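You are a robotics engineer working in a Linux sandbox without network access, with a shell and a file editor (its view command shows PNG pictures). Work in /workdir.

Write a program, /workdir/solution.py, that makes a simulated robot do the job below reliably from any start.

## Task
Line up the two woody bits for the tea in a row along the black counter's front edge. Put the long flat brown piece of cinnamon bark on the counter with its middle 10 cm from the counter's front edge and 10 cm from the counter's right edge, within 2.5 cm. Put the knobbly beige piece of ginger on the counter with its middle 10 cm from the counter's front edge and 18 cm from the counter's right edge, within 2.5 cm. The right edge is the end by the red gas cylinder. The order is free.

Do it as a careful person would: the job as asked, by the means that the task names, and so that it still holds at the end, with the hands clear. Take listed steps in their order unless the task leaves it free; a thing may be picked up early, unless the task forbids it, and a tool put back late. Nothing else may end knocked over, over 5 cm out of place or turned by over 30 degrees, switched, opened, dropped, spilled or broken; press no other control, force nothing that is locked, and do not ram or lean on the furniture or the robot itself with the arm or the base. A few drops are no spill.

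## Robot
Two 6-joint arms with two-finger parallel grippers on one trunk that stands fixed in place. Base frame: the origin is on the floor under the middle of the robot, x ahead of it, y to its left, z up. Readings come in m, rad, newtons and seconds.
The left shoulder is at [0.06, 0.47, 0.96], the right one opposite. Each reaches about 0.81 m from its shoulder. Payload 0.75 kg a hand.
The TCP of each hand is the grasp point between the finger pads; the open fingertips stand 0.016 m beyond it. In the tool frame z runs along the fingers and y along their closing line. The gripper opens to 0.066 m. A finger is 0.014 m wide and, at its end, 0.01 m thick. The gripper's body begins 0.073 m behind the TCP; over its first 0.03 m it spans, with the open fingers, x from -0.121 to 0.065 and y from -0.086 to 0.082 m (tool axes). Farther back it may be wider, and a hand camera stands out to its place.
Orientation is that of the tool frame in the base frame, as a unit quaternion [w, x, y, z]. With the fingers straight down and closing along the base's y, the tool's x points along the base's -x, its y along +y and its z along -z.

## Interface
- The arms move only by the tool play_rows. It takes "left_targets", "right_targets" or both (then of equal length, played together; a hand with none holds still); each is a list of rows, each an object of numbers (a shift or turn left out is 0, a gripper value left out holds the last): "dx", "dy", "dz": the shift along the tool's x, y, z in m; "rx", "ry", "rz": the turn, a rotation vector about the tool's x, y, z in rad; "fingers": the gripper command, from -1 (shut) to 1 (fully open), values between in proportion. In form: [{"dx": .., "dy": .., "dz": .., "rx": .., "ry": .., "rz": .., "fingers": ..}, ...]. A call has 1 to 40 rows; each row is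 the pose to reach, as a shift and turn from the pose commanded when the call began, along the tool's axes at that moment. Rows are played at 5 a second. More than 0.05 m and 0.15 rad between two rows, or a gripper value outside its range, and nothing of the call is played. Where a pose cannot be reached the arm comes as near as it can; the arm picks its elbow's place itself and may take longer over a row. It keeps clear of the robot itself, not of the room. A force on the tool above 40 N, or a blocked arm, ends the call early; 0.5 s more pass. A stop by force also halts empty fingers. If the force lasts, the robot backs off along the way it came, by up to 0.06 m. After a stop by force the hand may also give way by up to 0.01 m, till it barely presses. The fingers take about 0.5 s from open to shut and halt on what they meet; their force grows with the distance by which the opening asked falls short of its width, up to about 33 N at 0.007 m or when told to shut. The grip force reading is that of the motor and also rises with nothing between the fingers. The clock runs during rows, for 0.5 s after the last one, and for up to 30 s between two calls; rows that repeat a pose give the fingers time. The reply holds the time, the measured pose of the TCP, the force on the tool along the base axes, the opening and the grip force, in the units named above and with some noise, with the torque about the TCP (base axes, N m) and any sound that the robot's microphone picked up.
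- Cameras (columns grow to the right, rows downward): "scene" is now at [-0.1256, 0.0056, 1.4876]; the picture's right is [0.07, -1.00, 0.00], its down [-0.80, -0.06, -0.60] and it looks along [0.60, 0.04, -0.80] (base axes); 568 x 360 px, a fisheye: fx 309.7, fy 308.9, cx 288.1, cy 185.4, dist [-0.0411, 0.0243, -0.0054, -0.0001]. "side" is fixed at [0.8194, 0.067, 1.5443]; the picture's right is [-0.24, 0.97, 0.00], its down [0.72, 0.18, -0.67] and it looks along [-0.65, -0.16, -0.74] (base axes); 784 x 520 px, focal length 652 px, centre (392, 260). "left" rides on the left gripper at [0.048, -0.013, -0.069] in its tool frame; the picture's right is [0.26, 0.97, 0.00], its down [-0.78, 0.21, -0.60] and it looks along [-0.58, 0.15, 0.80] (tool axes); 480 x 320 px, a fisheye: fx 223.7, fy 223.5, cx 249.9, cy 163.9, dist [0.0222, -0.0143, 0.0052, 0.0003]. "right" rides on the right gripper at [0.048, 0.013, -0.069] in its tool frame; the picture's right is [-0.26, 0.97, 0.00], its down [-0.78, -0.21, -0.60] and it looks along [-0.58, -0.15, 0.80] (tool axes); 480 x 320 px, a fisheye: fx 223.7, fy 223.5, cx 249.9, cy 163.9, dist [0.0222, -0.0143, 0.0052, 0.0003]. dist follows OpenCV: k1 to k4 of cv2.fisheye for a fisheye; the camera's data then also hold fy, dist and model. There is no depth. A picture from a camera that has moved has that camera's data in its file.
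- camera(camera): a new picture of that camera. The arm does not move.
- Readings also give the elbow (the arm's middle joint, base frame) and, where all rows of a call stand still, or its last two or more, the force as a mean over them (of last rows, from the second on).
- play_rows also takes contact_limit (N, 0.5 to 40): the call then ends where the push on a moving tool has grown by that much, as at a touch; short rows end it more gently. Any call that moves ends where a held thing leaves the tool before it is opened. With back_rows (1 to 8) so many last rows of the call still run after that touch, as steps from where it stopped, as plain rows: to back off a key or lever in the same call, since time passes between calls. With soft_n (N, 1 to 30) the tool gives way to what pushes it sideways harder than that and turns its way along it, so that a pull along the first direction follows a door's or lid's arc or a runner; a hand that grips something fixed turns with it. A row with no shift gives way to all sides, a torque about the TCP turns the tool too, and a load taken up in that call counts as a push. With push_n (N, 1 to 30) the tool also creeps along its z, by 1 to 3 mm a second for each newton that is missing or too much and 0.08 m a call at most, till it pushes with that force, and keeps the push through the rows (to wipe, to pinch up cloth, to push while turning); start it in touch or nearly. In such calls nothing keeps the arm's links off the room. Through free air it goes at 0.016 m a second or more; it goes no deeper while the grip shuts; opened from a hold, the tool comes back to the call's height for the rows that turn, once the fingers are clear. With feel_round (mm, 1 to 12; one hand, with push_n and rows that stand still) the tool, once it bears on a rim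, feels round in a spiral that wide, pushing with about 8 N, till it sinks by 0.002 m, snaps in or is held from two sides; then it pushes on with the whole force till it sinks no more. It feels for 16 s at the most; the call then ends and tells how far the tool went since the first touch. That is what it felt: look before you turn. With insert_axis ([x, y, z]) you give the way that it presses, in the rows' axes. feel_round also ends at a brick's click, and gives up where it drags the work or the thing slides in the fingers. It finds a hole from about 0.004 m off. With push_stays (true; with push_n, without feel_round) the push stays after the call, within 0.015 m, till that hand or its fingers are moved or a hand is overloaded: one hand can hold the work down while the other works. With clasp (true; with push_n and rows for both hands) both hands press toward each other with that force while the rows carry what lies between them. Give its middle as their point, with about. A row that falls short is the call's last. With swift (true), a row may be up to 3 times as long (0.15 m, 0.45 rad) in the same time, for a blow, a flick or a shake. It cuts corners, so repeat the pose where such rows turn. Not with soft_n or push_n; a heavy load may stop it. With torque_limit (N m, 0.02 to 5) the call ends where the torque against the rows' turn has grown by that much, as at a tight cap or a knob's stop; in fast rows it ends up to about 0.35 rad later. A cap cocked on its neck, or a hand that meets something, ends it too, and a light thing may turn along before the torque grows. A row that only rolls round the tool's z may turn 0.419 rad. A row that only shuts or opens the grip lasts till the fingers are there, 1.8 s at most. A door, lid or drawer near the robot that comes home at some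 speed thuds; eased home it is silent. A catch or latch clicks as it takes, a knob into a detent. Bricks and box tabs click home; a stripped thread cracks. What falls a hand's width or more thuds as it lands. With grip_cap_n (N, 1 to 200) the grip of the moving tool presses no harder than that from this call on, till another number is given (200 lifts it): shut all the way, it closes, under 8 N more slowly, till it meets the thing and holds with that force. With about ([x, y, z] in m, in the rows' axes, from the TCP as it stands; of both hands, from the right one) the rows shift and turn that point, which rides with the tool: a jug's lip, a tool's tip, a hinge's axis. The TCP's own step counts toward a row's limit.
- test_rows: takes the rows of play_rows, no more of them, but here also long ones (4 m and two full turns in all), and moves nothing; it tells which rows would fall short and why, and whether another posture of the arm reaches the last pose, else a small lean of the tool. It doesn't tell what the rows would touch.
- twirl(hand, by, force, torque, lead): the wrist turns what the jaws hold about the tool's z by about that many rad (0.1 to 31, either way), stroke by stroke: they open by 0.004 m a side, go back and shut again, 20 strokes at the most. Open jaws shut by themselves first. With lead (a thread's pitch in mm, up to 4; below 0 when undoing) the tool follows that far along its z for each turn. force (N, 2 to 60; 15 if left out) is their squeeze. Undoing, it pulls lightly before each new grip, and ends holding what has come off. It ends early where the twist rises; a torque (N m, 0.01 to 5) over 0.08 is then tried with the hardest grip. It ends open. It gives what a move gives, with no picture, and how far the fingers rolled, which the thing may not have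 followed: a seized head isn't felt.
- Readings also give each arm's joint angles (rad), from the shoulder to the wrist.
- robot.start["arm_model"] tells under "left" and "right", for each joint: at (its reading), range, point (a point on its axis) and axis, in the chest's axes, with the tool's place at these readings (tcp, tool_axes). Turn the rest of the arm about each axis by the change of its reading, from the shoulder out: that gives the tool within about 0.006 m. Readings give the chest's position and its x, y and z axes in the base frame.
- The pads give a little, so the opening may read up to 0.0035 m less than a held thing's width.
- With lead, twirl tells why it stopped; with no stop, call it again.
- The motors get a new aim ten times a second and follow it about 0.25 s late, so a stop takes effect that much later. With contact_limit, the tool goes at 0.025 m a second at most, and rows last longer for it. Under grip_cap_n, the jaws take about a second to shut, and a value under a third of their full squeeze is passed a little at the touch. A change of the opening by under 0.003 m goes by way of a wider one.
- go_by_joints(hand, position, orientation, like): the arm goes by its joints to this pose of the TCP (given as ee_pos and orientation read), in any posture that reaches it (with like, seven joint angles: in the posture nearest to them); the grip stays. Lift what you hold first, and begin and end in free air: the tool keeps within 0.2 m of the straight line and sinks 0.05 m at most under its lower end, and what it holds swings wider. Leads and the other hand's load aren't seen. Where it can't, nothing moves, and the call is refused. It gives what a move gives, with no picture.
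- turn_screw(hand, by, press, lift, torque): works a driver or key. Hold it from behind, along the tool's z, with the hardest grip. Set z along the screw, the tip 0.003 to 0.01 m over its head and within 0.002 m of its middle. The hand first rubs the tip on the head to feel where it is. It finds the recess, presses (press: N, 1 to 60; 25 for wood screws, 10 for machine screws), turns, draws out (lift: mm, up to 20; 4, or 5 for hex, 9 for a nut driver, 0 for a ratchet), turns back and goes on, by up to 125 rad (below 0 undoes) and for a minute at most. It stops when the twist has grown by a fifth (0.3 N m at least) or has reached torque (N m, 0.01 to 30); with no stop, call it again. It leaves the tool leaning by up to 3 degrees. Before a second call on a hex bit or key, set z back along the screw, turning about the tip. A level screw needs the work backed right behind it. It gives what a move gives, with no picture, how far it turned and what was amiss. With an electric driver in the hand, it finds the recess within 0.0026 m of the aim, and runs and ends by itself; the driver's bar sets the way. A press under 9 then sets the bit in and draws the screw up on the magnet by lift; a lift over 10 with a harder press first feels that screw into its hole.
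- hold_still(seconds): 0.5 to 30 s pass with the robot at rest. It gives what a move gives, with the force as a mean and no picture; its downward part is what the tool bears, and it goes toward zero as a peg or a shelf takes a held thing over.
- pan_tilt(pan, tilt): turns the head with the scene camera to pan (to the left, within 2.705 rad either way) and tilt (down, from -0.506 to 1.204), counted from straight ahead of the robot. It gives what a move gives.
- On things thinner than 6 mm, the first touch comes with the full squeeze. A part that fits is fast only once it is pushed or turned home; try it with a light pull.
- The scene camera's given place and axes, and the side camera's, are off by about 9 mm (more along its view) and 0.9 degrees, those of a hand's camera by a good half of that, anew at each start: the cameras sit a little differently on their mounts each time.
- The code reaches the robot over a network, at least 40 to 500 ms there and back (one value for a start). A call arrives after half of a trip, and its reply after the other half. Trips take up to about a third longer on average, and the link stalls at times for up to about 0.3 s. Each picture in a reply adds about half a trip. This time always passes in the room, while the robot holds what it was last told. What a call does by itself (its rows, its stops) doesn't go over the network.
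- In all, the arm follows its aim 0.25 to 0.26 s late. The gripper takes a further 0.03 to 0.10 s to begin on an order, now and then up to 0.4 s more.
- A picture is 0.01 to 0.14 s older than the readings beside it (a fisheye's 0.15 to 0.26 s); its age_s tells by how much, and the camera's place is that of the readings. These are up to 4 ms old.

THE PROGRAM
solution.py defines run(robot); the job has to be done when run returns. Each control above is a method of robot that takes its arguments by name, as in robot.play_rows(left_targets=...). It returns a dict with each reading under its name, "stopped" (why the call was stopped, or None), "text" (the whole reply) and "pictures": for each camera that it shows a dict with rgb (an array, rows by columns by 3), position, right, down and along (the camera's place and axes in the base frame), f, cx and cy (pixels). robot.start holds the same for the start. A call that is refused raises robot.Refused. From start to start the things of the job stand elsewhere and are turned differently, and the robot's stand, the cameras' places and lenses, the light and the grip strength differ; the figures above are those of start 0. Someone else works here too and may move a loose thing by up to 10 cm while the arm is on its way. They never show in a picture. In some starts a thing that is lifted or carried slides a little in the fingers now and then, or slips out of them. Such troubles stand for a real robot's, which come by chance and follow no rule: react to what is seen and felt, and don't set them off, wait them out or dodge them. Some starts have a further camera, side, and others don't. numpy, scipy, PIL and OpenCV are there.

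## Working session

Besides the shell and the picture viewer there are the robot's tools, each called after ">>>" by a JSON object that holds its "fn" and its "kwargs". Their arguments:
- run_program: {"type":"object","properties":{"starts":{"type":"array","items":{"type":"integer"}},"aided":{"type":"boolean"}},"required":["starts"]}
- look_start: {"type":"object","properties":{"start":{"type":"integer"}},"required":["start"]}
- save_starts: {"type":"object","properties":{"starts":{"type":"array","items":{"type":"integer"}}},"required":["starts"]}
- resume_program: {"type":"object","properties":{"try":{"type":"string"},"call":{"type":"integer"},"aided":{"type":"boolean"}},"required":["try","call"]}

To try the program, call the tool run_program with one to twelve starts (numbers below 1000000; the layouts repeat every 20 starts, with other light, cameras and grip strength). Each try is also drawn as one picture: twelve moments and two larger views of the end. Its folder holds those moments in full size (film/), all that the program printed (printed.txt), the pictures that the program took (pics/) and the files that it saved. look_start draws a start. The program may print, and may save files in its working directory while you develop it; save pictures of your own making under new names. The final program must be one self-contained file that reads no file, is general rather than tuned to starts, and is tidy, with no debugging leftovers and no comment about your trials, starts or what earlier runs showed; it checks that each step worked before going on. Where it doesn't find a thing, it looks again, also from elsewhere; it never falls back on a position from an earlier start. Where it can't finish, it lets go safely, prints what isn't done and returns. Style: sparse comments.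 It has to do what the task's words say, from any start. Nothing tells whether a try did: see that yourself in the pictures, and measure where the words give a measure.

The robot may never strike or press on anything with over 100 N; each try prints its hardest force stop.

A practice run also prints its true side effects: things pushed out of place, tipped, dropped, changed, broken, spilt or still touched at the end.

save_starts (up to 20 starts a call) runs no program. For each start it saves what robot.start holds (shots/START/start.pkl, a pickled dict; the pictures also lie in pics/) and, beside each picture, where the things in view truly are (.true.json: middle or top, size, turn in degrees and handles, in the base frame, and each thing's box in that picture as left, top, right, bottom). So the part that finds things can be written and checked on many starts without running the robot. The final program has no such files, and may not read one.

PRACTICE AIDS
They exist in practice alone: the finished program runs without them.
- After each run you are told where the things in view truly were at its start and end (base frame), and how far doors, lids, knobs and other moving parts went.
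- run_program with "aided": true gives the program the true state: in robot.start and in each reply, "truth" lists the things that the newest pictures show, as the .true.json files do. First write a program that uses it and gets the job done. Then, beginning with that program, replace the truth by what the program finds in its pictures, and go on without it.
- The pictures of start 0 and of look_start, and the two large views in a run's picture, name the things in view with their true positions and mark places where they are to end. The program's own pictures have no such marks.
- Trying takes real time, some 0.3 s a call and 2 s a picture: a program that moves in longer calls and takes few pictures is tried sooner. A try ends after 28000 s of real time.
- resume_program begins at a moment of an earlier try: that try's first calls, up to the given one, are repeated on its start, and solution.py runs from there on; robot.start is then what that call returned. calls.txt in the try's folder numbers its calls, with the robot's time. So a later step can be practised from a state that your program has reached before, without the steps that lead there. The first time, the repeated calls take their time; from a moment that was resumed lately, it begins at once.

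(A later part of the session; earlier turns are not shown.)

>>> {"fn": "run_program", "kwargs": {"starts": [12,15,16,18,19,22,26,27,30,33,41,47], "aided": true}}

```text
start 12: the program ran to its end; ended at 152 s after 132 calls; force stops 0; side effects: none; picture: runs/014_start12/film.png
truly, at the start (base frame, m): cinnamon bark piece middle [0.308, 0.032, 0.852], turned -70.0 degrees; right counter end top [0.4, -0.07, 0.85], turned -90.0 degrees; ginger piece middle [0.424, -0.111, 0.857], turned 176.0 degrees; right burner knob middle [0.387, 0.247, 0.906], turned to 0.0 degrees (shut 0.0, open 165.0); right pan support middle [0.565, 0.229, 0.953], turned -92.0 degrees; gas hose middle [0.679, -0.239, 0.743]; gas stove middle [0.559, 0.356, 0.906], turned -92.0 degrees
truly, at the end (base frame, m): cinnamon bark piece middle [0.296, -0.101, 0.852], turned -70.0 degrees; right counter end top [0.4, -0.07, 0.85], turned -90.0 degrees; ginger piece middle [0.299, -0.023, 0.857], turned 161.0 degrees; gas stove middle [0.559, 0.356, 0.906], turned -92.0 degrees; right pan support middle [0.565, 0.229, 0.953], turned -92.0 degrees; right burner knob middle [0.387, 0.247, 0.906], turned to 0.0 degrees (shut 0.0, open 165.0); left pan support middle [0.573, 0.499, 0.953], turned -92.0 degrees; left burner knob middle [0.395, 0.516, 0.906], turned to 0.0 degrees (shut 0.0, open 165.0); gas hose middle [0.679, -0.239, 0.743]; marble pestle middle [0.385, 0.69, 0.865], turned -134.0 degrees
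truly, parts that move: right burner knob turns from 0 (shut) to 165 (open) degrees: 0 at the start, 0 to 0 on the way, 0 at the end; left burner knob turns from 0 (shut) to 165 (open) degrees: 0 at the start, 0 to 0 on the way, 0 at the end; right pantry cupboard door turns from 0 (shut) to 108 (open) degrees: 0 at the start, 0 to 0 on the way, 0 at the end; gas regulator switch turns from 0 (shut) to 90 (open) degrees: 90 at the start, 90 to 90 on the way, 90 at the end
The cinnamon lies 0.1 cm from its place.
The ginger lies 0.2 cm from its place.

start 15: the program ran to its end; ended at 172 s after 131 calls; force stops 0; side effects: none; picture: runs/014_start15/film.png
truly, at the start (base frame, m): cinnamon bark piece middle [0.297, 0.183, 0.852], turned -70.0 degrees; right counter end top [0.4, -0.02, 0.85], turned -90.0 degrees; ginger piece middle [0.425, -0.021, 0.857], turned -65.0 degrees; right burner knob middle [0.387, 0.297, 0.906], turned to 0.0 degrees (shut 0.0, open 165.0); right pan support middle [0.565, 0.279, 0.953], turned -92.0 degrees
truly, at the end (base frame, m): cinnamon bark piece middle [0.301, -0.053, 0.852], turned -150.0 degrees; right counter end top [0.4, -0.02, 0.85], turned -90.0 degrees; ginger piece middle [0.298, 0.024, 0.857], turned -45.0 degrees; right pan support middle [0.565, 0.279, 0.953], turned -92.0 degrees; gas stove middle [0.559, 0.406, 0.906], turned -92.0 degrees; right burner knob middle [0.387, 0.297, 0.906], turned to 0.0 degrees (shut 0.0, open 165.0); left pan support middle [0.573, 0.549, 0.953], turned -92.0 degrees; left burner knob middle [0.395, 0.566, 0.906], turned to 0.0 degrees (shut 0.0, open 165.0); gas hose middle [0.679, -0.189, 0.743]
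truly, parts that move: right burner knob turns from 0 (shut) to 165 (open) degrees: 0 at the start, 0 to 0 on the way, 0 at the end; left burner knob turns from 0 (shut) to 165 (open) degrees: 0 at the start, 0 to 0 on the way, 0 at the end; right pantry cupboard door turns from 0 (shut) to 108 (open) degrees: 0 at the start, 0 to 0 on the way, 0 at the end
The cinnamon lies 0.3 cm from its place.
The ginger lies 0.5 cm from its place.

start 16: the program ran to its end; ended at 174 s after 121 calls; force stops 0; side effects: none; picture: runs/014_start16/film.png
truly, at the start (base frame, m): cinnamon bark piece middle [0.321, 0.083, 0.852], turned -70.0 degrees; right counter end top [0.4, -0.02, 0.85], turned -90.0 degrees; ginger piece middle [0.375, -0.07, 0.857], turned 178.0 degrees; right burner knob middle [0.387, 0.297, 0.906], turned to 0.0 degrees (shut 0.0, open 165.0); right pan support middle [0.565, 0.279, 0.953], turned -92.0 degrees
truly, at the end (base frame, m): cinnamon bark piece middle [0.304, -0.053, 0.852], turned -145.0 degrees; right counter end top [0.4, -0.02, 0.85], turned -90.0 degrees; ginger piece middle [0.3, 0.027, 0.857], turned -158.0 degrees; right pan support middle [0.565, 0.279, 0.953], turned -92.0 degrees; gas stove middle [0.559, 0.406, 0.906], turned -92.0 degrees; right burner knob middle [0.387, 0.297, 0.906], turned to 0.0 degrees (shut 0.0, open 165.0); left pan support middle [0.573, 0.549, 0.953], turned -92.0 degrees; left burner knob middle [0.395, 0.567, 0.906], turned to 0.0 degrees (shut 0.0, open 165.0); gas hose middle [0.679, -0.188, 0.743]
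truly, parts that move: right burner knob turns from 0 (shut) to 165 (open) degrees: 0 at the start, 0 to 0 on the way, 0 at the end; left burner knob turns from 0 (shut) to 165 (open) degrees: 0 at the start, 0 to 0 on the way, 0 at the end; right pantry cupboard door turns from 0 (shut) to 108 (open) degrees: 0 at the start, 0 to 0 on the way, 0 at the end; gas regulator switch turns from 0 (shut) to 90 (open) degrees: 90 at the start, 90 to 90 on the way, 90 at the end
The cinnamon lies 0.8 cm from its place.
The ginger lies 0.3 cm from its place.

start 18: the program ran to its end; ended at 198 s after 145 calls; force stops 0; side effects: none; picture: runs/014_start18/film.png
truly, at the start (base frame, m): cinnamon bark piece middle [0.306, 0.12, 0.852], turned -70.0 degrees; right counter end top [0.4, -0.02, 0.85], turned -90.0 degrees; ginger piece middle [0.393, -0.068, 0.857], turned 25.0 degrees; right burner knob middle [0.387, 0.297, 0.906], turned to 0.0 degrees (shut 0.0, open 165.0); right pan support middle [0.565, 0.279, 0.953], turned -92.0 degrees; gas stove middle [0.559, 0.406, 0.906], turned -92.0 degrees
truly, at the end (base frame, m): cinnamon bark piece middle [0.296, -0.056, 0.852], turned -150.0 degrees; right counter end top [0.4, -0.02, 0.85], turned -90.0 degrees; ginger piece middle [0.298, 0.024, 0.857], turned 33.0 degrees; right pan support middle [0.565, 0.279, 0.953], turned -92.0 degrees; right burner knob middle [0.387, 0.297, 0.906], turned to 0.0 degrees (shut 0.0, open 165.0); gas stove middle [0.559, 0.406, 0.906], turned -92.0 degrees; left pan support middle [0.573, 0.549, 0.953], turned -92.0 degrees; left burner knob middle [0.395, 0.567, 0.906], turned to 0.0 degrees (shut 0.0, open 165.0); gas hose middle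 [0.679, -0.188, 0.743]
truly, parts that move: right burner knob turns from 0 (shut) to 165 (open) degrees: 0 at the start, 0 to 0 on the way, 0 at the end; left burner knob turns from 0 (shut) to 165 (open) degrees: 0 at the start, 0 to 0 on the way, 0 at the end; right pantry cupboard door turns from 0 (shut) to 108 (open) degrees: 0 at the start, 0 to 0 on the way, 0 at the end; gas regulator switch turns from 0 (shut) to 90 (open) degrees: 90 at the start, 90 to 90 on the way, 90 at the end
The cinnamon lies 0.3 cm from its place.
The ginger lies 0.3 cm from its place.

start 19: the program ran to its end; ended at 156 s after 124 calls; force stops 0; side effects: none; picture: runs/014_start19/film.png
truly, at the start (base frame, m): cinnamon bark piece middle [0.292, -0.016, 0.852], turned -70.0 degrees; right counter end top [0.4, -0.07, 0.85], turned -90.0 degrees; ginger piece middle [0.386, -0.157, 0.857], turned -40.0 degrees; right burner knob middle [0.387, 0.247, 0.906], turned to 0.0 degrees (shut 0.0, open 165.0); right pan support middle [0.565, 0.229, 0.953], turned -92.0 degrees; gas stove middle [0.559, 0.356, 0.906], turned -92.0 degrees
truly, at the end (base frame, m): cinnamon bark piece middle [0.296, -0.107, 0.852], turned -65.0 degrees; right counter end top [0.4, -0.07, 0.85], turned -90.0 degrees; ginger piece middle [0.296, -0.025, 0.857], turned -26.0 degrees; right pan support middle [0.565, 0.229, 0.953], turned -92.0 degrees; gas stove middle [0.559, 0.356, 0.906], turned -92.0 degrees; right burner knob middle [0.387, 0.247, 0.906], turned to 0.0 degrees (shut 0.0, open 165.0); left pan support middle [0.573, 0.499, 0.953], turned -92.0 degrees; left burner knob middle [0.395, 0.517, 0.906], turned to 0.0 degrees (shut 0.0, open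 165.0); gas hose middle [0.679, -0.238, 0.743]; marble pestle middle [0.385, 0.69, 0.865], turned -134.0 degrees
truly, parts that move: right burner knob turns from 0 (shut) to 165 (open) degrees: 0 at the start, 0 to 0 on the way, 0 at the end; left burner knob turns from 0 (shut) to 165 (open) degrees: 0 at the start, 0 to 0 on the way, 0 at the end; right pantry cupboard door turns from 0 (shut) to 108 (open) degrees: 0 at the start, 0 to 0 on the way, 0 at the end; gas regulator switch turns from 0 (shut) to 90 (open) degrees: 90 at the start, 90 to 90 on the way, 90 at the end
The cinnamon lies 0.2 cm from its place.
The ginger lies 0.1 cm from its place.

start 22: the program ran to its end; ended at 202 s after 124 calls; force stops 0; side effects: none; picture: runs/014_start22/film.png
truly, at the start (base frame, m): cinnamon bark piece middle [0.254, 0.24, 0.852], turned -70.0 degrees; right counter end top [0.4, -0.02, 0.85], turned -90.0 degrees; ginger piece middle [0.383, 0.055, 0.857], turned 25.0 degrees; right burner knob middle [0.387, 0.297, 0.906], turned to 0.0 degrees (shut 0.0, open 165.0); right pan support middle [0.565, 0.279, 0.953], turned -92.0 degrees; gas stove middle [0.559, 0.406, 0.906], turned -92.0 degrees; left burner knob middle [0.395, 0.566, 0.906], turned to 0.0 degrees (shut 0.0, open 165.0); left pan support middle [0.573, 0.549, 0.953], turned -92.0 degrees
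truly, at the end (base frame, m): cinnamon bark piece middle [0.307, -0.048, 0.852], turned -142.0 degrees; right counter end top [0.4, -0.02, 0.85], turned -90.0 degrees; ginger piece middle [0.304, 0.033, 0.857], turned 0.0 degrees; right pan support middle [0.565, 0.279, 0.953], turned -92.0 degrees; gas stove middle [0.559, 0.406, 0.906], turned -92.0 degrees; right burner knob middle [0.387, 0.297, 0.906], turned to 0.0 degrees (shut 0.0, open 165.0); left pan support middle [0.573, 0.549, 0.953], turned -92.0 degrees; left burner knob middle [0.395, 0.566, 0.906], turned to 0.0 degrees (shut 0.0, open 165.0); gas hose middle [0.679, -0.189, 0.743]
truly, parts that move: right burner knob turns from 0 (shut) to 165 (open) degrees: 0 at the start, 0 to 0 on the way, 0 at the end; left burner knob turns from 0 (shut) to 165 (open) degrees: 0 at the start, 0 to 0 on the way, 0 at the end; right pantry cupboard door turns from 0 (shut) to 108 (open) degrees: 0 at the start, 0 to 0 on the way, 0 at the end
The cinnamon lies 0.9 cm from its place.
The ginger lies 0.5 cm from its place.

start 26: the program ran to its end; ended at 261 s after 196 calls; force stops 0; side effects: none; picture: runs/014_start26/film.png
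truly, at the start (base frame, m): cinnamon bark piece middle [0.271, 0.27, 0.852], turned -70.0 degrees; right counter end top [0.4, -0.02, 0.85], turned -90.0 degrees; ginger piece middle [0.382, 0.047, 0.857], turned 75.0 degrees; right burner knob middle [0.387, 0.297, 0.906], turned to 0.0 degrees (shut 0.0, open 165.0); right pan support middle [0.565, 0.279, 0.953], turned -92.0 degrees; gas stove middle [0.559, 0.406, 0.906], turned -92.0 degrees; left burner knob middle [0.395, 0.566, 0.906], turned to 0.0 degrees (shut 0.0, open 165.0)
truly, at the end (base frame, m): cinnamon bark piece middle [0.299, -0.054, 0.852], turned -71.0 degrees; right counter end top [0.4, -0.02, 0.85], turned -90.0 degrees; ginger piece middle [0.3, 0.029, 0.857], turned 63.0 degrees; right pan support middle [0.565, 0.279, 0.953], turned -92.0 degrees; gas stove middle [0.559, 0.406, 0.906], turned -92.0 degrees; right burner knob middle [0.387, 0.297, 0.906], turned to 0.0 degrees (shut 0.0, open 165.0); left pan support middle [0.573, 0.549, 0.953], turned -92.0 degrees; left burner knob middle [0.395, 0.566, 0.906], turned to 0.0 degrees (shut 0.0, open 165.0); gas hose middle [0.679, -0.189, 0.743]
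truly, parts that move: right burner knob turns from 0 (shut) to 165 (open) degrees: 0 at the start, 0 to 0 on the way, 0 at the end; left burner knob turns from 0 (shut) to 165 (open) degrees: 0 at the start, 0 to 0 on the way, 0 at the end; right pantry cupboard door turns from 0 (shut) to 108 (open) degrees: 0 at the start, 0 to 0 on the way, 0 at the end
stopped in row 1 (right hand): the held thing left the tool; the commanded pose is now the measured one; looking again
The cinnamon lies 0.1 cm from its place.
The ginger lies 0.3 cm from its place.

start 27: the program ran to its end; ended at 451 s after 391 calls; force stops 0; side effects: none; picture: runs/014_start27/film.png
truly, at the start (base frame, m): cinnamon bark piece middle [0.386, 0.191, 0.852], turned -70.0 degrees; right counter end top [0.45, -0.02, 0.85], turned -90.0 degrees; ginger piece middle [0.409, -0.005, 0.857], turned -11.0 degrees; right burner knob middle [0.437, 0.297, 0.906], turned to 0.0 degrees (shut 0.0, open 165.0); right pan support middle [0.615, 0.279, 0.953], turned -92.0 degrees; gas stove middle [0.609, 0.406, 0.906], turned -92.0 degrees
truly, at the end (base frame, m): cinnamon bark piece middle [0.364, -0.05, 0.852], turned -45.0 degrees; right counter end top [0.45, -0.02, 0.85], turned -90.0 degrees; ginger piece middle [0.354, 0.031, 0.857], turned -1.0 degrees; right burner knob middle [0.437, 0.297, 0.906], turned to 0.0 degrees (shut 0.0, open 165.0); right pan support middle [0.615, 0.279, 0.953], turned -92.0 degrees; gas stove middle [0.609, 0.406, 0.906], turned -92.0 degrees; left pan support middle [0.623, 0.549, 0.953], turned -92.0 degrees; left burner knob middle [0.445, 0.567, 0.906], turned to 0.0 degrees (shut 0.0, open 165.0); marble pestle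 middle [0.435, 0.74, 0.865], turned -134.0 degrees
truly, parts that move: right burner knob turns from 0 (shut) to 165 (open) degrees: 0 at the start, 0 to 0 on the way, 0 at the end; left burner knob turns from 0 (shut) to 165 (open) degrees: 0 at the start, 0 to 0 on the way, 0 at the end; right pantry cupboard door turns from 0 (shut) to 108 (open) degrees: 0 at the start, 0 to 0 on the way, 0 at the end
the cinnamon is not in the fingers; looking again
the cinnamon has moved; looking again
the cinnamon has moved; looking again
the cinnamon has moved; looking again
the cinnamon is not in the fingers; looking again
the cinnamon is not in the fingers; looking again
The cinnamon lies 1.2 cm from its place.
The ginger lies 0.3 cm from its place.

start 30: the program ran to its end; ended at 146 s after 122 calls; force stops 0; side effects: none; picture: runs/014_start30/film.png
truly, at the start (base frame, m): cinnamon bark piece middle [0.376, 0.103, 0.852], turned -70.0 degrees; right counter end top [0.45, -0.02, 0.85], turned -90.0 degrees; ginger piece middle [0.442, -0.132, 0.857], turned -88.0 degrees; right burner knob middle [0.437, 0.297, 0.906], turned to 0.0 degrees (shut 0.0, open 165.0); right pan support middle [0.615, 0.279, 0.953], turned -92.0 degrees; gas stove middle [0.609, 0.406, 0.906], turned -92.0 degrees
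truly, at the end (base frame, m): cinnamon bark piece middle [0.342, -0.048, 0.852], turned -127.0 degrees; right counter end top [0.45, -0.02, 0.85], turned -90.0 degrees; ginger piece middle [0.349, 0.031, 0.857], turned -98.0 degrees; right burner knob middle [0.437, 0.297, 0.906], turned to 0.0 degrees (shut 0.0, open 165.0); right pan support middle [0.615, 0.279, 0.953], turned -92.0 degrees; gas stove middle [0.609, 0.406, 0.906], turned -92.0 degrees; left pan support middle [0.623, 0.549, 0.953], turned -92.0 degrees; left burner knob middle [0.445, 0.566, 0.906], turned to 0.0 degrees (shut 0.0, open 165.0)
truly, parts that move: right burner knob turns from 0 (shut) to 165 (open) degrees: 0 at the start, 0 to 0 on the way, 0 at the end; left burner knob turns from 0 (shut) to 165 (open) degrees: 0 at the start, 0 to 0 on the way, 0 at the end; right pantry cupboard door turns from 0 (shut) to 108 (open) degrees: 0 at the start, 0 to 0 on the way, 0 at the end; gas regulator switch turns from 0 (shut) to 90 (open) degrees: 90 at the start, 90 to 90 on the way, 90 at the end
The cinnamon lies 0.7 cm from its place.
The ginger lies 0.3 cm from its place.

start 33: the program ran to its end; ended at 157 s after 138 calls; force stops 0; side effects: none; picture: runs/014_start33/film.png
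truly, at the start (base frame, m): cinnamon bark piece middle [0.382, 0.177, 0.852], turned -70.0 degrees; right counter end top [0.45, -0.07, 0.85], turned -90.0 degrees; ginger piece middle [0.411, -0.058, 0.857], turned 151.0 degrees; right burner knob middle [0.437, 0.247, 0.906], turned to 0.0 degrees (shut 0.0, open 165.0); right pan support middle [0.615, 0.229, 0.953], turned -92.0 degrees; gas stove middle [0.609, 0.356, 0.906], turned -92.0 degrees; left burner knob middle [0.445, 0.517, 0.906], turned to 0.0 degrees (shut 0.0, open 165.0)
truly, at the end (base frame, m): cinnamon bark piece middle [0.341, -0.104, 0.852], turned -131.0 degrees; right counter end top [0.45, -0.07, 0.85], turned -90.0 degrees; ginger piece middle [0.35, -0.025, 0.857], turned 175.0 degrees; right burner knob middle [0.437, 0.247, 0.906], turned to 0.0 degrees (shut 0.0, open 165.0); right pan support middle [0.615, 0.229, 0.953], turned -92.0 degrees; gas stove middle [0.609, 0.356, 0.906], turned -92.0 degrees; left burner knob middle [0.445, 0.517, 0.906], turned to 0.0 degrees (shut 0.0, open 165.0); left pan support middle [0.623, 0.499, 0.953], turned -92.0 degrees; marble pestle middle [0.435, 0.69, 0.865], turned -134.0 degrees; gas hose middle [0.729, -0.238, 0.743]
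truly, parts that move: right burner knob turns from 0 (shut) to 165 (open) degrees: 0 at the start, 0 to 0 on the way, 0 at the end; left burner knob turns from 0 (shut) to 165 (open) degrees: 0 at the start, 0 to 0 on the way, 0 at the end; right pantry cupboard door turns from 0 (shut) to 108 (open) degrees: 0 at the start, 0 to 0 on the way, 0 at the end
The cinnamon lies 0.3 cm from its place.
The ginger lies 0.3 cm from its place.

start 41: the program ran to its end; ended at 183 s after 143 calls; force stops 0; side effects: none; picture: runs/014_start41/film.png
truly, at the start (base frame, m): cinnamon bark piece middle [0.339, 0.185, 0.852], turned -70.0 degrees; right counter end top [0.4, -0.02, 0.85], turned -90.0 degrees; ginger piece middle [0.411, 0.021, 0.857], turned 129.0 degrees; right burner knob middle [0.387, 0.297, 0.906], turned to 0.0 degrees (shut 0.0, open 165.0); right pan support middle [0.565, 0.279, 0.953], turned -92.0 degrees; gas stove middle [0.559, 0.406, 0.906], turned -92.0 degrees; left burner knob middle [0.395, 0.567, 0.906], turned to 0.0 degrees (shut 0.0, open 165.0); gas hose middle [0.679, -0.188, 0.743]
truly, at the end (base frame, m): cinnamon bark piece middle [0.377, 0.194, 0.852], turned 62.0 degrees; right counter end top [0.4, -0.02, 0.85], turned -90.0 degrees; ginger piece middle [0.303, 0.032, 0.857], turned 130.0 degrees; right pan support middle [0.565, 0.279, 0.953], turned -92.0 degrees; right burner knob middle [0.387, 0.297, 0.906], turned to 0.0 degrees (shut 0.0, open 165.0); gas stove middle [0.559, 0.406, 0.906], turned -92.0 degrees; left pan support middle [0.573, 0.549, 0.953], turned -92.0 degrees; left burner knob middle [0.395, 0.567, 0.906], turned to 0.0 degrees (shut 0.0, open 165.0);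 gas hose middle [0.679, -0.188, 0.743]
truly, parts that move: right burner knob turns from 0 (shut) to 165 (open) degrees: 0 at the start, 0 to 0 on the way, 0 at the end; left burner knob turns from 0 (shut) to 165 (open) degrees: 0 at the start, 0 to 0 on the way, 0 at the end; right pantry cupboard door turns from 0 (shut) to 108 (open) degrees: 0 at the start, 0 to 0 on the way, 0 at the end
stopped in row 4 (left hand): the held thing left the tool; the commanded pose is now the measured one; looking again
Not done: the cinnamon lies 25.4 cm from its place.
The ginger lies 0.3 cm from its place.

start 47: the program ran to its end; ended at 206 s after 179 calls; force stops 0; side effects: none; picture: runs/014_start47/film.png
truly, at the start (base frame, m): cinnamon bark piece middle [0.386, 0.191, 0.852], turned -70.0 degrees; right counter end top [0.45, -0.02, 0.85], turned -90.0 degrees; ginger piece middle [0.409, -0.005, 0.857], turned -11.0 degrees; right burner knob middle [0.437, 0.297, 0.906], turned to 0.0 degrees (shut 0.0, open 165.0); right pan support middle [0.615, 0.279, 0.953], turned -92.0 degrees; gas stove middle [0.609, 0.406, 0.906], turned -92.0 degrees
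truly, at the end (base frame, m): cinnamon bark piece middle [0.347, -0.049, 0.852], turned -97.0 degrees; right counter end top [0.45, -0.02, 0.85], turned -90.0 degrees; ginger piece middle [0.354, 0.03, 0.857], turned -25.0 degrees; right burner knob middle [0.437, 0.297, 0.906], turned to 0.0 degrees (shut 0.0, open 165.0); right pan support middle [0.615, 0.279, 0.953], turned -92.0 degrees; gas stove middle [0.609, 0.406, 0.906], turned -92.0 degrees; left pan support middle [0.623, 0.549, 0.953], turned -92.0 degrees; left burner knob middle [0.445, 0.567, 0.906], turned to 0.0 degrees (shut 0.0, open 165.0)
truly, parts that move: right burner knob turns from 0 (shut) to 165 (open) degrees: 0 at the start, 0 to 0 on the way, 0 at the end; left burner knob turns from 0 (shut) to 165 (open) degrees: 0 at the start, 0 to 0 on the way, 0 at the end; right pantry cupboard door turns from 0 (shut) to 108 (open) degrees: 0 at the start, 0 to 0 on the way, 0 at the end
the cinnamon has moved; looking again
the left hand does not see the ginger; looking again
The cinnamon lies 0.5 cm from its place.
The ginger lies 0.4 cm from its place.
```

```bash
cd /workdir/dev; python summ.py 014
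```

```text
014_start12 F19 cRe20'(41) gRw5 
   MOVED 105 ginger p [0.424, -0.111, 0.857] 176.0 -> [0.421, -0.115, 0.857] 168.0 2
  (20)
014_start15 F19 cLe10 
   MOVED 37 cinnamon [0.297, 0.183, 0.852] -70.0 -> [0.296, 0.188, 0.852] -72.0 1
  (41) gLw20(20)
014_start16 F18 cLe15(41) gRw10(20)
014_start18 F18 cLe10(41) gRw15'(20)
014_start19 F18 cRw0(7) gRw0(20)
014_start22 F20 cLe10(41) gLw20(20)
014_start26 F22 cLw0(7) gRw20'(17) 
   STOP 109 stopped in row 1 (right hand): the held thing left the tool; the commanded pose is now the [10.4, 14.6, 3.5]
   TROUBLE stopped in row 1 (right hand): the held thing left the tool; the commanded pose is now the measured on
   gRw30'(20)
014_start27 F19 cLe25' 
   MOVED 54 cinnamon [0.386, 0.191, 0.852] -70.0 -> [0.404, 0.196, 0.852] -50.0 0
   TROUBLE the cinnamon is not in the fingers
   cLw30 
   TROUBLE the cinnamon has moved
   cLw30 
   TROUBLE the cinnamon has moved
   cLw30 
   TROUBLE the cinnamon has moved
   cLw25' 
   TROUBLE the cinnamon is not in the fingers
   cLw20' 
   TROUBLE the cinnamon is not in the fingers
   cLw20'(6) gRw15(25)
014_start30 F14 cLe20(41) gRw10(21)
014_start33 F14 cLe25(41) gRw10(20)
014_start41 F20 cLe20 
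   MOVED 37 cinnamon [0.339, 0.185, 0.852] -70.0 -> [0.338, 0.191, 0.852] -69.0 1
  (41) 
   MOVED 39 cinnamon [0.336, 0.193, 0.852] -69.0 -> [0.377, 0.194, 0.852] 62.0 180
   STOP 39 stopped in row 4 (left hand): the held thing left the tool; the commanded pose is now the  [-0.6, 1.5, 6.6]
   TROUBLE stopped in row 4 (left hand): the held thing left the tool; the commanded pose is now the measured one
   gRe20'(26)
014_start47 F16 cLe25 
   TROUBLE the cinnamon has moved
   cLe15'(41) gLw20 
   TROUBLE the left hand does not see the ginger
   gLw15(21)
cinnamon goal err mean [2.2 2.2] sd [2.  1.4] max [5.8 5.2] 11
ginger goal err mean [1.3 1.5] sd [1.6 2. ] max [3.7 5.9] 12
{('c', 'end', True): [5, 3], ('g', 'wide', False): [5, 0], ('c', 'end', False): [3, 0], ('g', 'wide', True): [6, 2], ('c', 'wide', False): [2, 0], ('c', 'wide', True): [1, 5], ('g', 'end', True): [1, 0]}
```

```bash
cd /workdir/runs; f() { grep -v "^touch" $1/notes.txt | sed -n "$2" | cut -c1-165; }; f 014_start47 '1,4p;14,21p'; echo; f 014_start27 '3,6p;9,18p'; echo; f 014_start26 '8,15p'; echo; f 014_start41 '2,7p'
```

```text
survey 9 [ 0.2297 -0.1297] [0.3555 0.4346] cinnamon 0.1312 0.3440 yaw 109 s16 err -4.8 3.0 ; ginger 0.1593 0.1490 yaw 176 s35 err 0.3 4.0 ;
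grasp cinnamon left [19.2209 25.    ] end cost 4.9455 room 0.0144 to [0.1 0.1] [-10.7791 -25.    ]
tilt [-5.1396  2.9013] [[0.402  0.1709] yaw 101 45x10 h0.38 s40] [0.3084 0.1826 0.9343]
TROUBLE the cinnamon has moved
grasp ginger left [-5.0392 20.    ] wide cost 1.331 room 0.0326 to [0.1  0.18] [-35.0392 -20.    ]
tilt [-2.0651 -9.7778] [[ 0.4442 -0.0272] yaw 169 30x17 h0.64 s52] [ 0.3539 -0.0088  0.9353]
TROUBLE the left hand does not see the ginger
survey 113 [ 0.2308 -0.13  ] [0.3566 0.434 ] cinnamon 0.0978 0.1041 yaw 81 s27 err 0.8 3.1 ; ginger 0.1589 0.1488 yaw 176 s37 err -0.1 3.8 ;
grasp ginger left [-34.0049  15.    ] wide cost 1.905 room 0.0218 to [0.1  0.18] [-49.0049 -15.    ]
tilt [3.512  9.2117] [[ 0.4105 -0.0142] yaw 159 32x18 h0.64 s60] [0.3718 0.0086 0.934 ]
tilt [-0.1372  1.6856] [[ 0.4092 -0.0133] yaw 162 28x17 h0.64 s53] [ 0.406  -0.0085  0.8846]
down [ 0.4118 -0.0163  0.8548] -0.0022 0.0018

tilt [-5.2016  9.524 ] [[0.3818 0.1685] yaw 101 44x11 h0.38 s43] [0.3041 0.1674 0.9352]
tilt [ 0.2367 -1.5167] [[0.3916 0.1744] yaw 104 41x7 h0.38 s46] [0.3654 0.1693 0.8844]
down [0.4001 0.1771 0.8604] -0.0098 0.0022
down [0.3914 0.1769 0.8607] -0.0037 0.0009
survey 63 [ 0.2441 -0.148 ] [0.3375 0.4218] cinnamon 0.1437 0.3403 yaw 132 s17 err -10.3 -5.7 ; ginger 0.1557 0.1445 yaw 177 s35 err -3.3 -0.5 ;
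grasp cinnamon left [-8.1449 30.    ] wide cost 27.9316 room 0.0019 to [0.1 0.1] [ -8.1449 -30.    ]
tilt [-0.7164  6.6411] [[0.3808 0.1676] yaw 124 41x8 h0.37 s39] [0.3103 0.1914 0.9343]
tilt [0.4986 1.9562] [[0.3878 0.1708] yaw 117 38x7 h0.38 s34] [0.3591 0.1801 0.8845]
TROUBLE the cinnamon has moved
survey 84 [ 0.2441 -0.1485] [0.3373 0.4221] cinnamon 0.1436 0.3409 yaw 132 s17 err -10.4 -5.1 ; ginger 0.1559 0.1450 yaw 176 s35 err -3.1 0.0 ;
grasp cinnamon left [-8.2328 30.    ] wide cost 29.5885 room 0.0018 to [0.1 0.1] [ -8.2328 -30.    ]
tilt [1.0906 1.176 ] [[0.3749 0.1673] yaw 120 37x7 h0.36 s43] [0.3097 0.192  0.935 ]
tilt [0.902 4.631] [[0.3782 0.1718] yaw 115 36x8 h0.36 s33] [0.3523 0.1788 0.8845]
TROUBLE the cinnamon has moved

survey 64 [ 0.2117 -0.1619] [0.3636 0.4324] cinnamon 0.1000 0.0986 yaw 109 s19 err 1.0 2.6 ; ginger 0.1851 0.1982 yaw 69 s26 err 3.1 1.2 ;
grasp ginger right [69.2776 20.    ] wide cost 1.5672 room 0.0436 to [0.1  0.18] [ 69.2776 -20.    ]
tilt [-1.1153 -2.8579] [[0.3859 0.0557] yaw 78 30x15 h0.60 s70] [ 0.3824 -0.0146  0.9345]
tilt [0.3776 1.3541] [[0.384  0.0553] yaw 76 28x18 h0.59 s66] [0.3837 0.0439 0.8844]
down [0.3855 0.0592 0.8574] -0.0068 0.0012
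down [0.3814 0.0497 0.8596] 0.0014 -0.0004
shut [0.3829 0.0507 0.8629] 0.0166 [-0.0183  0.0153]
  STOP 109 stopped in row 1 (right hand): the held thing left the tool; the commanded pose is now the [10.4, 14.6, 3.5]

grasp cinnamon left [11.1872 20.    ] end cost 6.0327 room 0.014 to [0.1 0.1] [-18.8128 -20.    ]
tilt [-2.1641  1.2969] [[0.3367 0.1874] yaw 106 40x9 h0.41 s39] [0.2625 0.1668 0.9338]
tilt [ 0.8772 -0.7443] [[0.3415 0.1919] yaw 108 39x8 h0.39 s44] [0.3259 0.1877 0.8846]
down [0.346  0.1933 0.8525] -0.0009 -0.0
  MOVED 37 cinnamon [0.339, 0.185, 0.852] -70.0 -> [0.338, 0.191, 0.852] -69.0 1
shut [0.3453 0.1961 0.8524] 0.0411 [0.0271 0.0098]
```

```bash
cd /workdir/dev; ls; wc -l p*.py; cat build.sh; cat p1_head.py p2_see.py
```

```text
a1.py
a10.py
a11.py
a2.py
a3.py
a4.py
a5.py
a6.py
a7.py
a8.py
a9.py
build.sh
e1.py
e2.py
e3.py
e4.py
geo.py
lib0.py
mont.py
p1_head.py
p2_see.py
p3_plan.py
p4_arm.py
p5_job.py
p9_dev.py
show.py
summ.py
x1.py
   65 p1_head.py
  219 p2_see.py
  151 p3_plan.py
  173 p4_arm.py
  193 p5_job.py
   67 p9_dev.py
  868 total
cd /workdir/dev; cat p1_head.py p2_see.py p3_plan.py p4_arm.py p5_job.py p9_dev.py > ../solution.py
"""Line up the cinnamon bark and the ginger along the counter's front edge."""
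from contextlib import suppress
from dataclasses import dataclass, replace
from functools import lru_cache
from itertools import product
from operator import attrgetter, itemgetter

import cv2
import numpy as np
from scipy import ndimage
from scipy.optimize import least_squares
from scipy.spatial.transform import Rotation

COUNTER_Z = 0.85
SLAB = 0.018          # depth of the counter's front face
BURNER_Z = 0.955
TIP = 0.016           # fingertips beyond the TCP
JAWS = 0.066
WRIST = 0.216         # wrist centre behind the fingertips
REACH = 0.592         # shoulder to wrist centre, short of a straight elbow
EASY_REACH = 0.545    # farther out, friction makes the arm lurch
NEAREST = 0.28        # level distance to the wrist centre; nearer, the elbow swings back to the wall
GRIP_N = 8
CARRY = 0.035
STEP = 0.002          # when feeling for the counter
MARGIN = 0.012        # least room between the hand and other things
AIM, ENOUGH, TOLERANCE = 0.012, 0.017, 0.025
UP = np.array([0.0, 0.0, 1.0])
FINGERS_DOWN = Rotation.from_euler("y", np.pi)


@dataclass(frozen=True)
class Piece:
    name: str
    goal: tuple       # from the front edge, from the right edge
    size: tuple
    hue: tuple        # range of (G - B) / (R - B)
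    lengths: tuple    # ranges of its outline in a picture
    widths: tuple
    seen_at: float    # height of that outline

    @property
    def flat(self):
        return self.size[2] < 0.006


CINNAMON = Piece("cinnamon", (0.10, 0.10), (0.042, 0.009, 0.003), (0.15, 0.52), (0.030, 0.056), (0.003, 0.018), 0.003)
GINGER = Piece("ginger", (0.10, 0.18), (0.027, 0.021, 0.014), (0.48, 0.9), (0.016, 0.042), (0.011, 0.032), 0.007)
PIECES = (CINNAMON, GINGER)


class Trouble(Exception):
    """A step did not work."""


def above(xy, height):
    return np.array([xy[0], xy[1], COUNTER_Z + height])


def direction(angle):
    return np.array([np.cos(angle), np.sin(angle)])


def wrap(angle, period=2 * np.pi):
    return (angle + period / 2) % period - period / 2


# ---------------------------------------------------------------- seeing

class View:
    """A fisheye picture and its camera."""

    def __init__(self, picture):
        self.rgb = np.asarray(picture["rgb"], np.float32)
        self.origin = np.array(picture["position"], float)
        self.axes = np.array([picture["right"], picture["down"], picture["along"]], float)
        self.focal = np.array([picture["f"], picture.get("fy", picture["f"])])
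        self.centre = np.array([picture["cx"], picture["cy"]])
        self.dist = np.array(picture.get("dist", np.zeros(4)), float)

    def _stretch(self, angle):
        return 1 + sum(k * angle ** (2 * i + 2) for i, k in enumerate(self.dist))

    def project(self, points):
        local = (np.asarray(points) - self.origin) @ self.axes.T
        radius = np.hypot(local[..., 0], local[..., 1]) + 1e-12
        angle = np.arctan2(radius, local[..., 2])
        scale = angle * self._stretch(angle) / radius
        return self.centre + self.focal * local[..., :2] * scale[..., None]

    def ray(self, pixel):
        flat = (np.asarray(pixel, float) - self.centre) / self.focal
        radius = angle = np.linalg.norm(flat) + 1e-12
        for _ in range(8):
            angle = radius / self._stretch(angle)
        return np.append(np.sin(angle) * flat / radius, np.cos(angle)) @ self.axes


class Plan:
    """A view laid onto a level plane (rows along x, columns along y)."""

    def __init__(self, view, low, high, z, step):
        self.step = step
        self.xy = np.stack(np.meshgrid(np.arange(low[0], high[0], step),
                                       np.arange(low[1], high[1], step), indexing="ij"), -1)
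        uv = view.project(np.dstack([self.xy, np.full(self.xy.shape[:2], z)])).astype(np.float32)
        rgb = cv2.remap(cv2.GaussianBlur(view.rgb, (0, 0), 0.6), uv[..., 0], uv[..., 1], cv2.INTER_LINEAR)
        size = np.array(view.rgb.shape[1::-1])
        self.seen = np.all((uv > 1) & (uv < size - 2), -1)
        self.grey = rgb.mean(-1)
        self.tint = rgb[..., :2] - rgb[..., 2:]

    def own_tint(self, region):
        """R - B and G - B, less what the stone and its glare have at the same brightness."""
        grey, tint = self.grey[region][::5], self.tint[region][::5]
        basis = np.column_stack([np.ones_like(grey), grey])
        miss = tint - np.median(tint, 0)
        for softness in (20, 12, 8, 6, 6):
            weighted = basis.T / (1 + (miss ** 2).sum(1) / softness ** 2) ** 2
            fit = np.linalg.solve(weighted @ basis + np.diag([1e-3, 30 * weighted[0].sum()]), weighted @ tint)
            miss = tint - basis @ fit
        return self.tint - fit[0] - self.grey[..., None] * fit[1]


@dataclass
class Sighting:
    xy: np.ndarray
    yaw: float
    length: float
    width: float
    hue: float
    strength: float


def warm_spots(plan, region, reach=0.045):
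    """Small spots that are redder than the stone around them."""
    region = region & plan.seen
    if region.sum() < 500:
        return []
    tint = plan.own_tint(region)
    warm = np.where(region, np.maximum(tint[..., 0], 0), 0).astype(np.float32)
    side = int(reach / plan.step) | 1
    relief = warm - cv2.morphologyEx(warm, cv2.MORPH_OPEN, np.ones((side, side), np.uint8))
    left = cv2.GaussianBlur(relief, (0, 0), 0.0015 / plan.step)
    rim = max(2, int(0.004 / plan.step))
    spots = []
    for _ in range(12):
        peak = np.unravel_index(left.argmax(), left.shape)
        level = left[peak]
        if level < 8:
            break
        mask = None
        for _ in range(3):
            labels = ndimage.label(relief > min(0.5 * level, 0.99 * relief[peak]))[0]
            mask = labels == labels[peak]
            level = np.percentile(relief[mask], 60)
        mask = ndimage.binary_fill_holes(mask)
        distance = cv2.distanceTransform((~mask).astype(np.uint8), cv2.DIST_L2, 3)
        fresh = left[mask].min() >= 0
        left[distance <= rim] = -1
        ring = (distance > rim) & (distance <= 2 * rim)
        if not fresh or mask.sum() < 8 or not ring.any() or not plan.seen[distance <= 2].all():
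            continue
        points = plan.xy[mask]
        spread, axes = np.linalg.eigh(np.cov(points.T))
        red, green = tint[mask].mean(0)
        spots.append(Sighting(points.mean(0), np.arctan2(axes[1, 1], axes[0, 1]),
                              np.sqrt(12 * spread[1]), np.sqrt(12 * max(spread[0], 0)),
                              green / max(red, 1),
                              np.median(warm[mask]) - np.percentile(warm[ring], 80)))
    return spots


def best_match(piece, spots):
    def fits(spot):
        ranges = ((spot.hue, piece.hue), (spot.length, piece.lengths), (spot.width, piece.widths))
        return (spot.strength > 7 and all(low <= value <= high for value, (low, high) in ranges)
                and (spot.length > 2.1 * spot.width) == piece.flat)
    return max(filter(fits, spots), key=lambda spot: spot.strength, default=None)


def fit_tilt(looks, z):
    """The turn of the hand that makes sightings from two heights agree, and the place they agree on."""
    def places(angles):
        turn = Rotation.from_rotvec([*angles, 0])
        found = []
        for tip, origin, xy in looks:
            start, ray = tip + turn.apply(origin - tip), turn.apply(np.append(xy, z) - origin)
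            found.append((start + ray * (z - start[2]) / ray[2])[:2])
        return found

    angles = least_squares(lambda a: 1000 * np.subtract(*places(a)), [0.0, 0.0]).x
    return Rotation.from_rotvec([*angles, 0]), places(angles)[1]


def finger_apex(view, guess, outward):
    """The pixel where the shut fingers end, against a lighter wall; None if unclear."""
    grey = cv2.GaussianBlur(view.rgb.mean(-1), (0, 0), 0.8)
    offset = np.dstack(np.meshgrid(np.arange(grey.shape[1]), np.arange(grey.shape[0]))) - guess
    near = np.linalg.norm(offset, axis=-1) < 55
    wall, finger = np.median(grey[near & (offset @ outward > 10)]), np.percentile(grey[near], 5)
    dark = ndimage.binary_opening(near & (grey < (wall + finger) / 2), np.ones((2, 2)))
    if wall < 1.6 * finger or not dark.any():
        return None
    labels = ndimage.label(dark)[0]
    points = offset[labels == np.bincount(labels[dark]).argmax()]
    ahead = points @ outward
    apex = points[ahead > ahead.max() - 1.5].mean(0)
    return guess + apex if np.linalg.norm(apex) < 35 else None


def strongest_line(edge, along, across, slopes):
    """The line across = offset + slope * along that gathers most of `edge` (along x across)."""
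    rows = np.arange(len(along))
    step = across[1] - across[0]
    best = (-np.inf, 0.0, 0.0)
    for slope in slopes:
        columns = np.arange(len(across))[None] + (slope * (along - along.mean()) / step)[:, None]
        score = ndimage.map_coordinates(edge, [np.broadcast_to(rows[:, None], columns.shape), columns],
                                        order=1).mean(0)
        k = score.argmax()
        if score[k] > best[0]:
            best = (score[k], across[k] - slope * along.mean(), slope)
    return best


class Counter:
    """The counter's front right corner, from its outline against the cabinet and the cylinder."""

    def __init__(self, view):
        plan = Plan(view, (0.08, -0.40), (0.62, 0.45), COUNTER_Z, 0.001)
        xs, ys = plan.xy[:, 0, 0], plan.xy[0, :, 1]
        redness = np.clip(plan.tint[..., 0] / (plan.grey + 15), 0, 0.9)
        inside = ndimage.minimum_filter(plan.seen, 15)
        to_front, to_right = (-ndimage.gaussian_filter(redness, 2.5, order=order) * inside
                              for order in ((1, 0), (0, 1)))

        span, depth = (ys > -0.10) & (ys < 0.35), xs < 0.42
        firm, front, slope = strongest_line(to_front[depth][:, span].T[::3], ys[span][::3], xs[depth],
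                                            np.arange(-0.2, 0.2, 0.004))
        start = front - 0.2 * slope
        span, depth = (xs > start + 0.02) & (xs < start + 0.2), ys < 0.1
        firm_too, right, lean = strongest_line(to_right[span][:, depth][::2], xs[span][::2], ys[depth],
                                               np.arange(-0.03, 0.031, 0.005) - slope)
        if min(firm, firm_too) < 0.008:
            raise Trouble("the counter's edges are not to be seen")
        # What shows against the cabinet is the lower edge of the slab's face.
        front += (front - view.origin[0]) * SLAB / (view.origin[2] - COUNTER_Z)
        self.corner = np.linalg.solve([[1, -slope], [-lean, 1]], [front, right])
        turn = -np.arctan(slope)
        self.axes = np.array([[np.cos(turn), np.sin(turn)], [-np.sin(turn), np.cos(turn)]])

    def inward(self, xy):
        """Distances from the front edge and from the right edge."""
        return (np.asarray(xy) - self.corner) @ self.axes.T

    def point(self, inward):
        return self.corner + np.asarray(inward) @ self.axes


class Stove:
    """Boxes round the gas stove, which is found by its right brass burner."""

    PARTS = np.array([[-0.181, -0.170, 0.180, 0.440, 0.945],    # body: x, y from; x, y to; top
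                      [-0.192, -0.005, -0.170, 0.040, 0.925],   # knobs
                      [-0.185, 0.265, -0.160, 0.310, 0.925],
                      [-0.095, -0.095, 0.110, 0.370, 0.975]])   # pan supports

    def __init__(self, view, counter):
        plan = Plan(view, counter.point((0.2, 0.15)), counter.point((0.55, 0.75)), BURNER_Z, 0.002)
        brass = np.minimum(plan.tint[..., 0], 1.6 * plan.tint[..., 1]) / (plan.grey + 20)
        score = ndimage.gaussian_filter(brass, 7) - ndimage.median_filter(brass[::4, ::4], 17).repeat(4, 0).repeat(4, 1)[
            :len(brass), :brass.shape[1]]
        in_tray = ndimage.uniform_filter(plan.grey, 61) > 0.9 * np.median(plan.grey)
        core = ndimage.binary_opening((score > 0.5 * (score * in_tray).max()) & (score > 0.1), iterations=10)
        labels, count = ndimage.label(core)
        if not count:
            raise Trouble("the stove is not to be seen")
        burner = min((plan.xy[labels == k].mean(0) for k in range(1, count + 1)), key=lambda xy: xy[1])
        self.burner = counter.inward(burner)
        self.boxes = self.PARTS + np.append(np.tile(self.burner, 2), 0)

    def hides(self, inward):
        return np.all(inward > self.boxes[0, :2] + 0.012, -1)
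```

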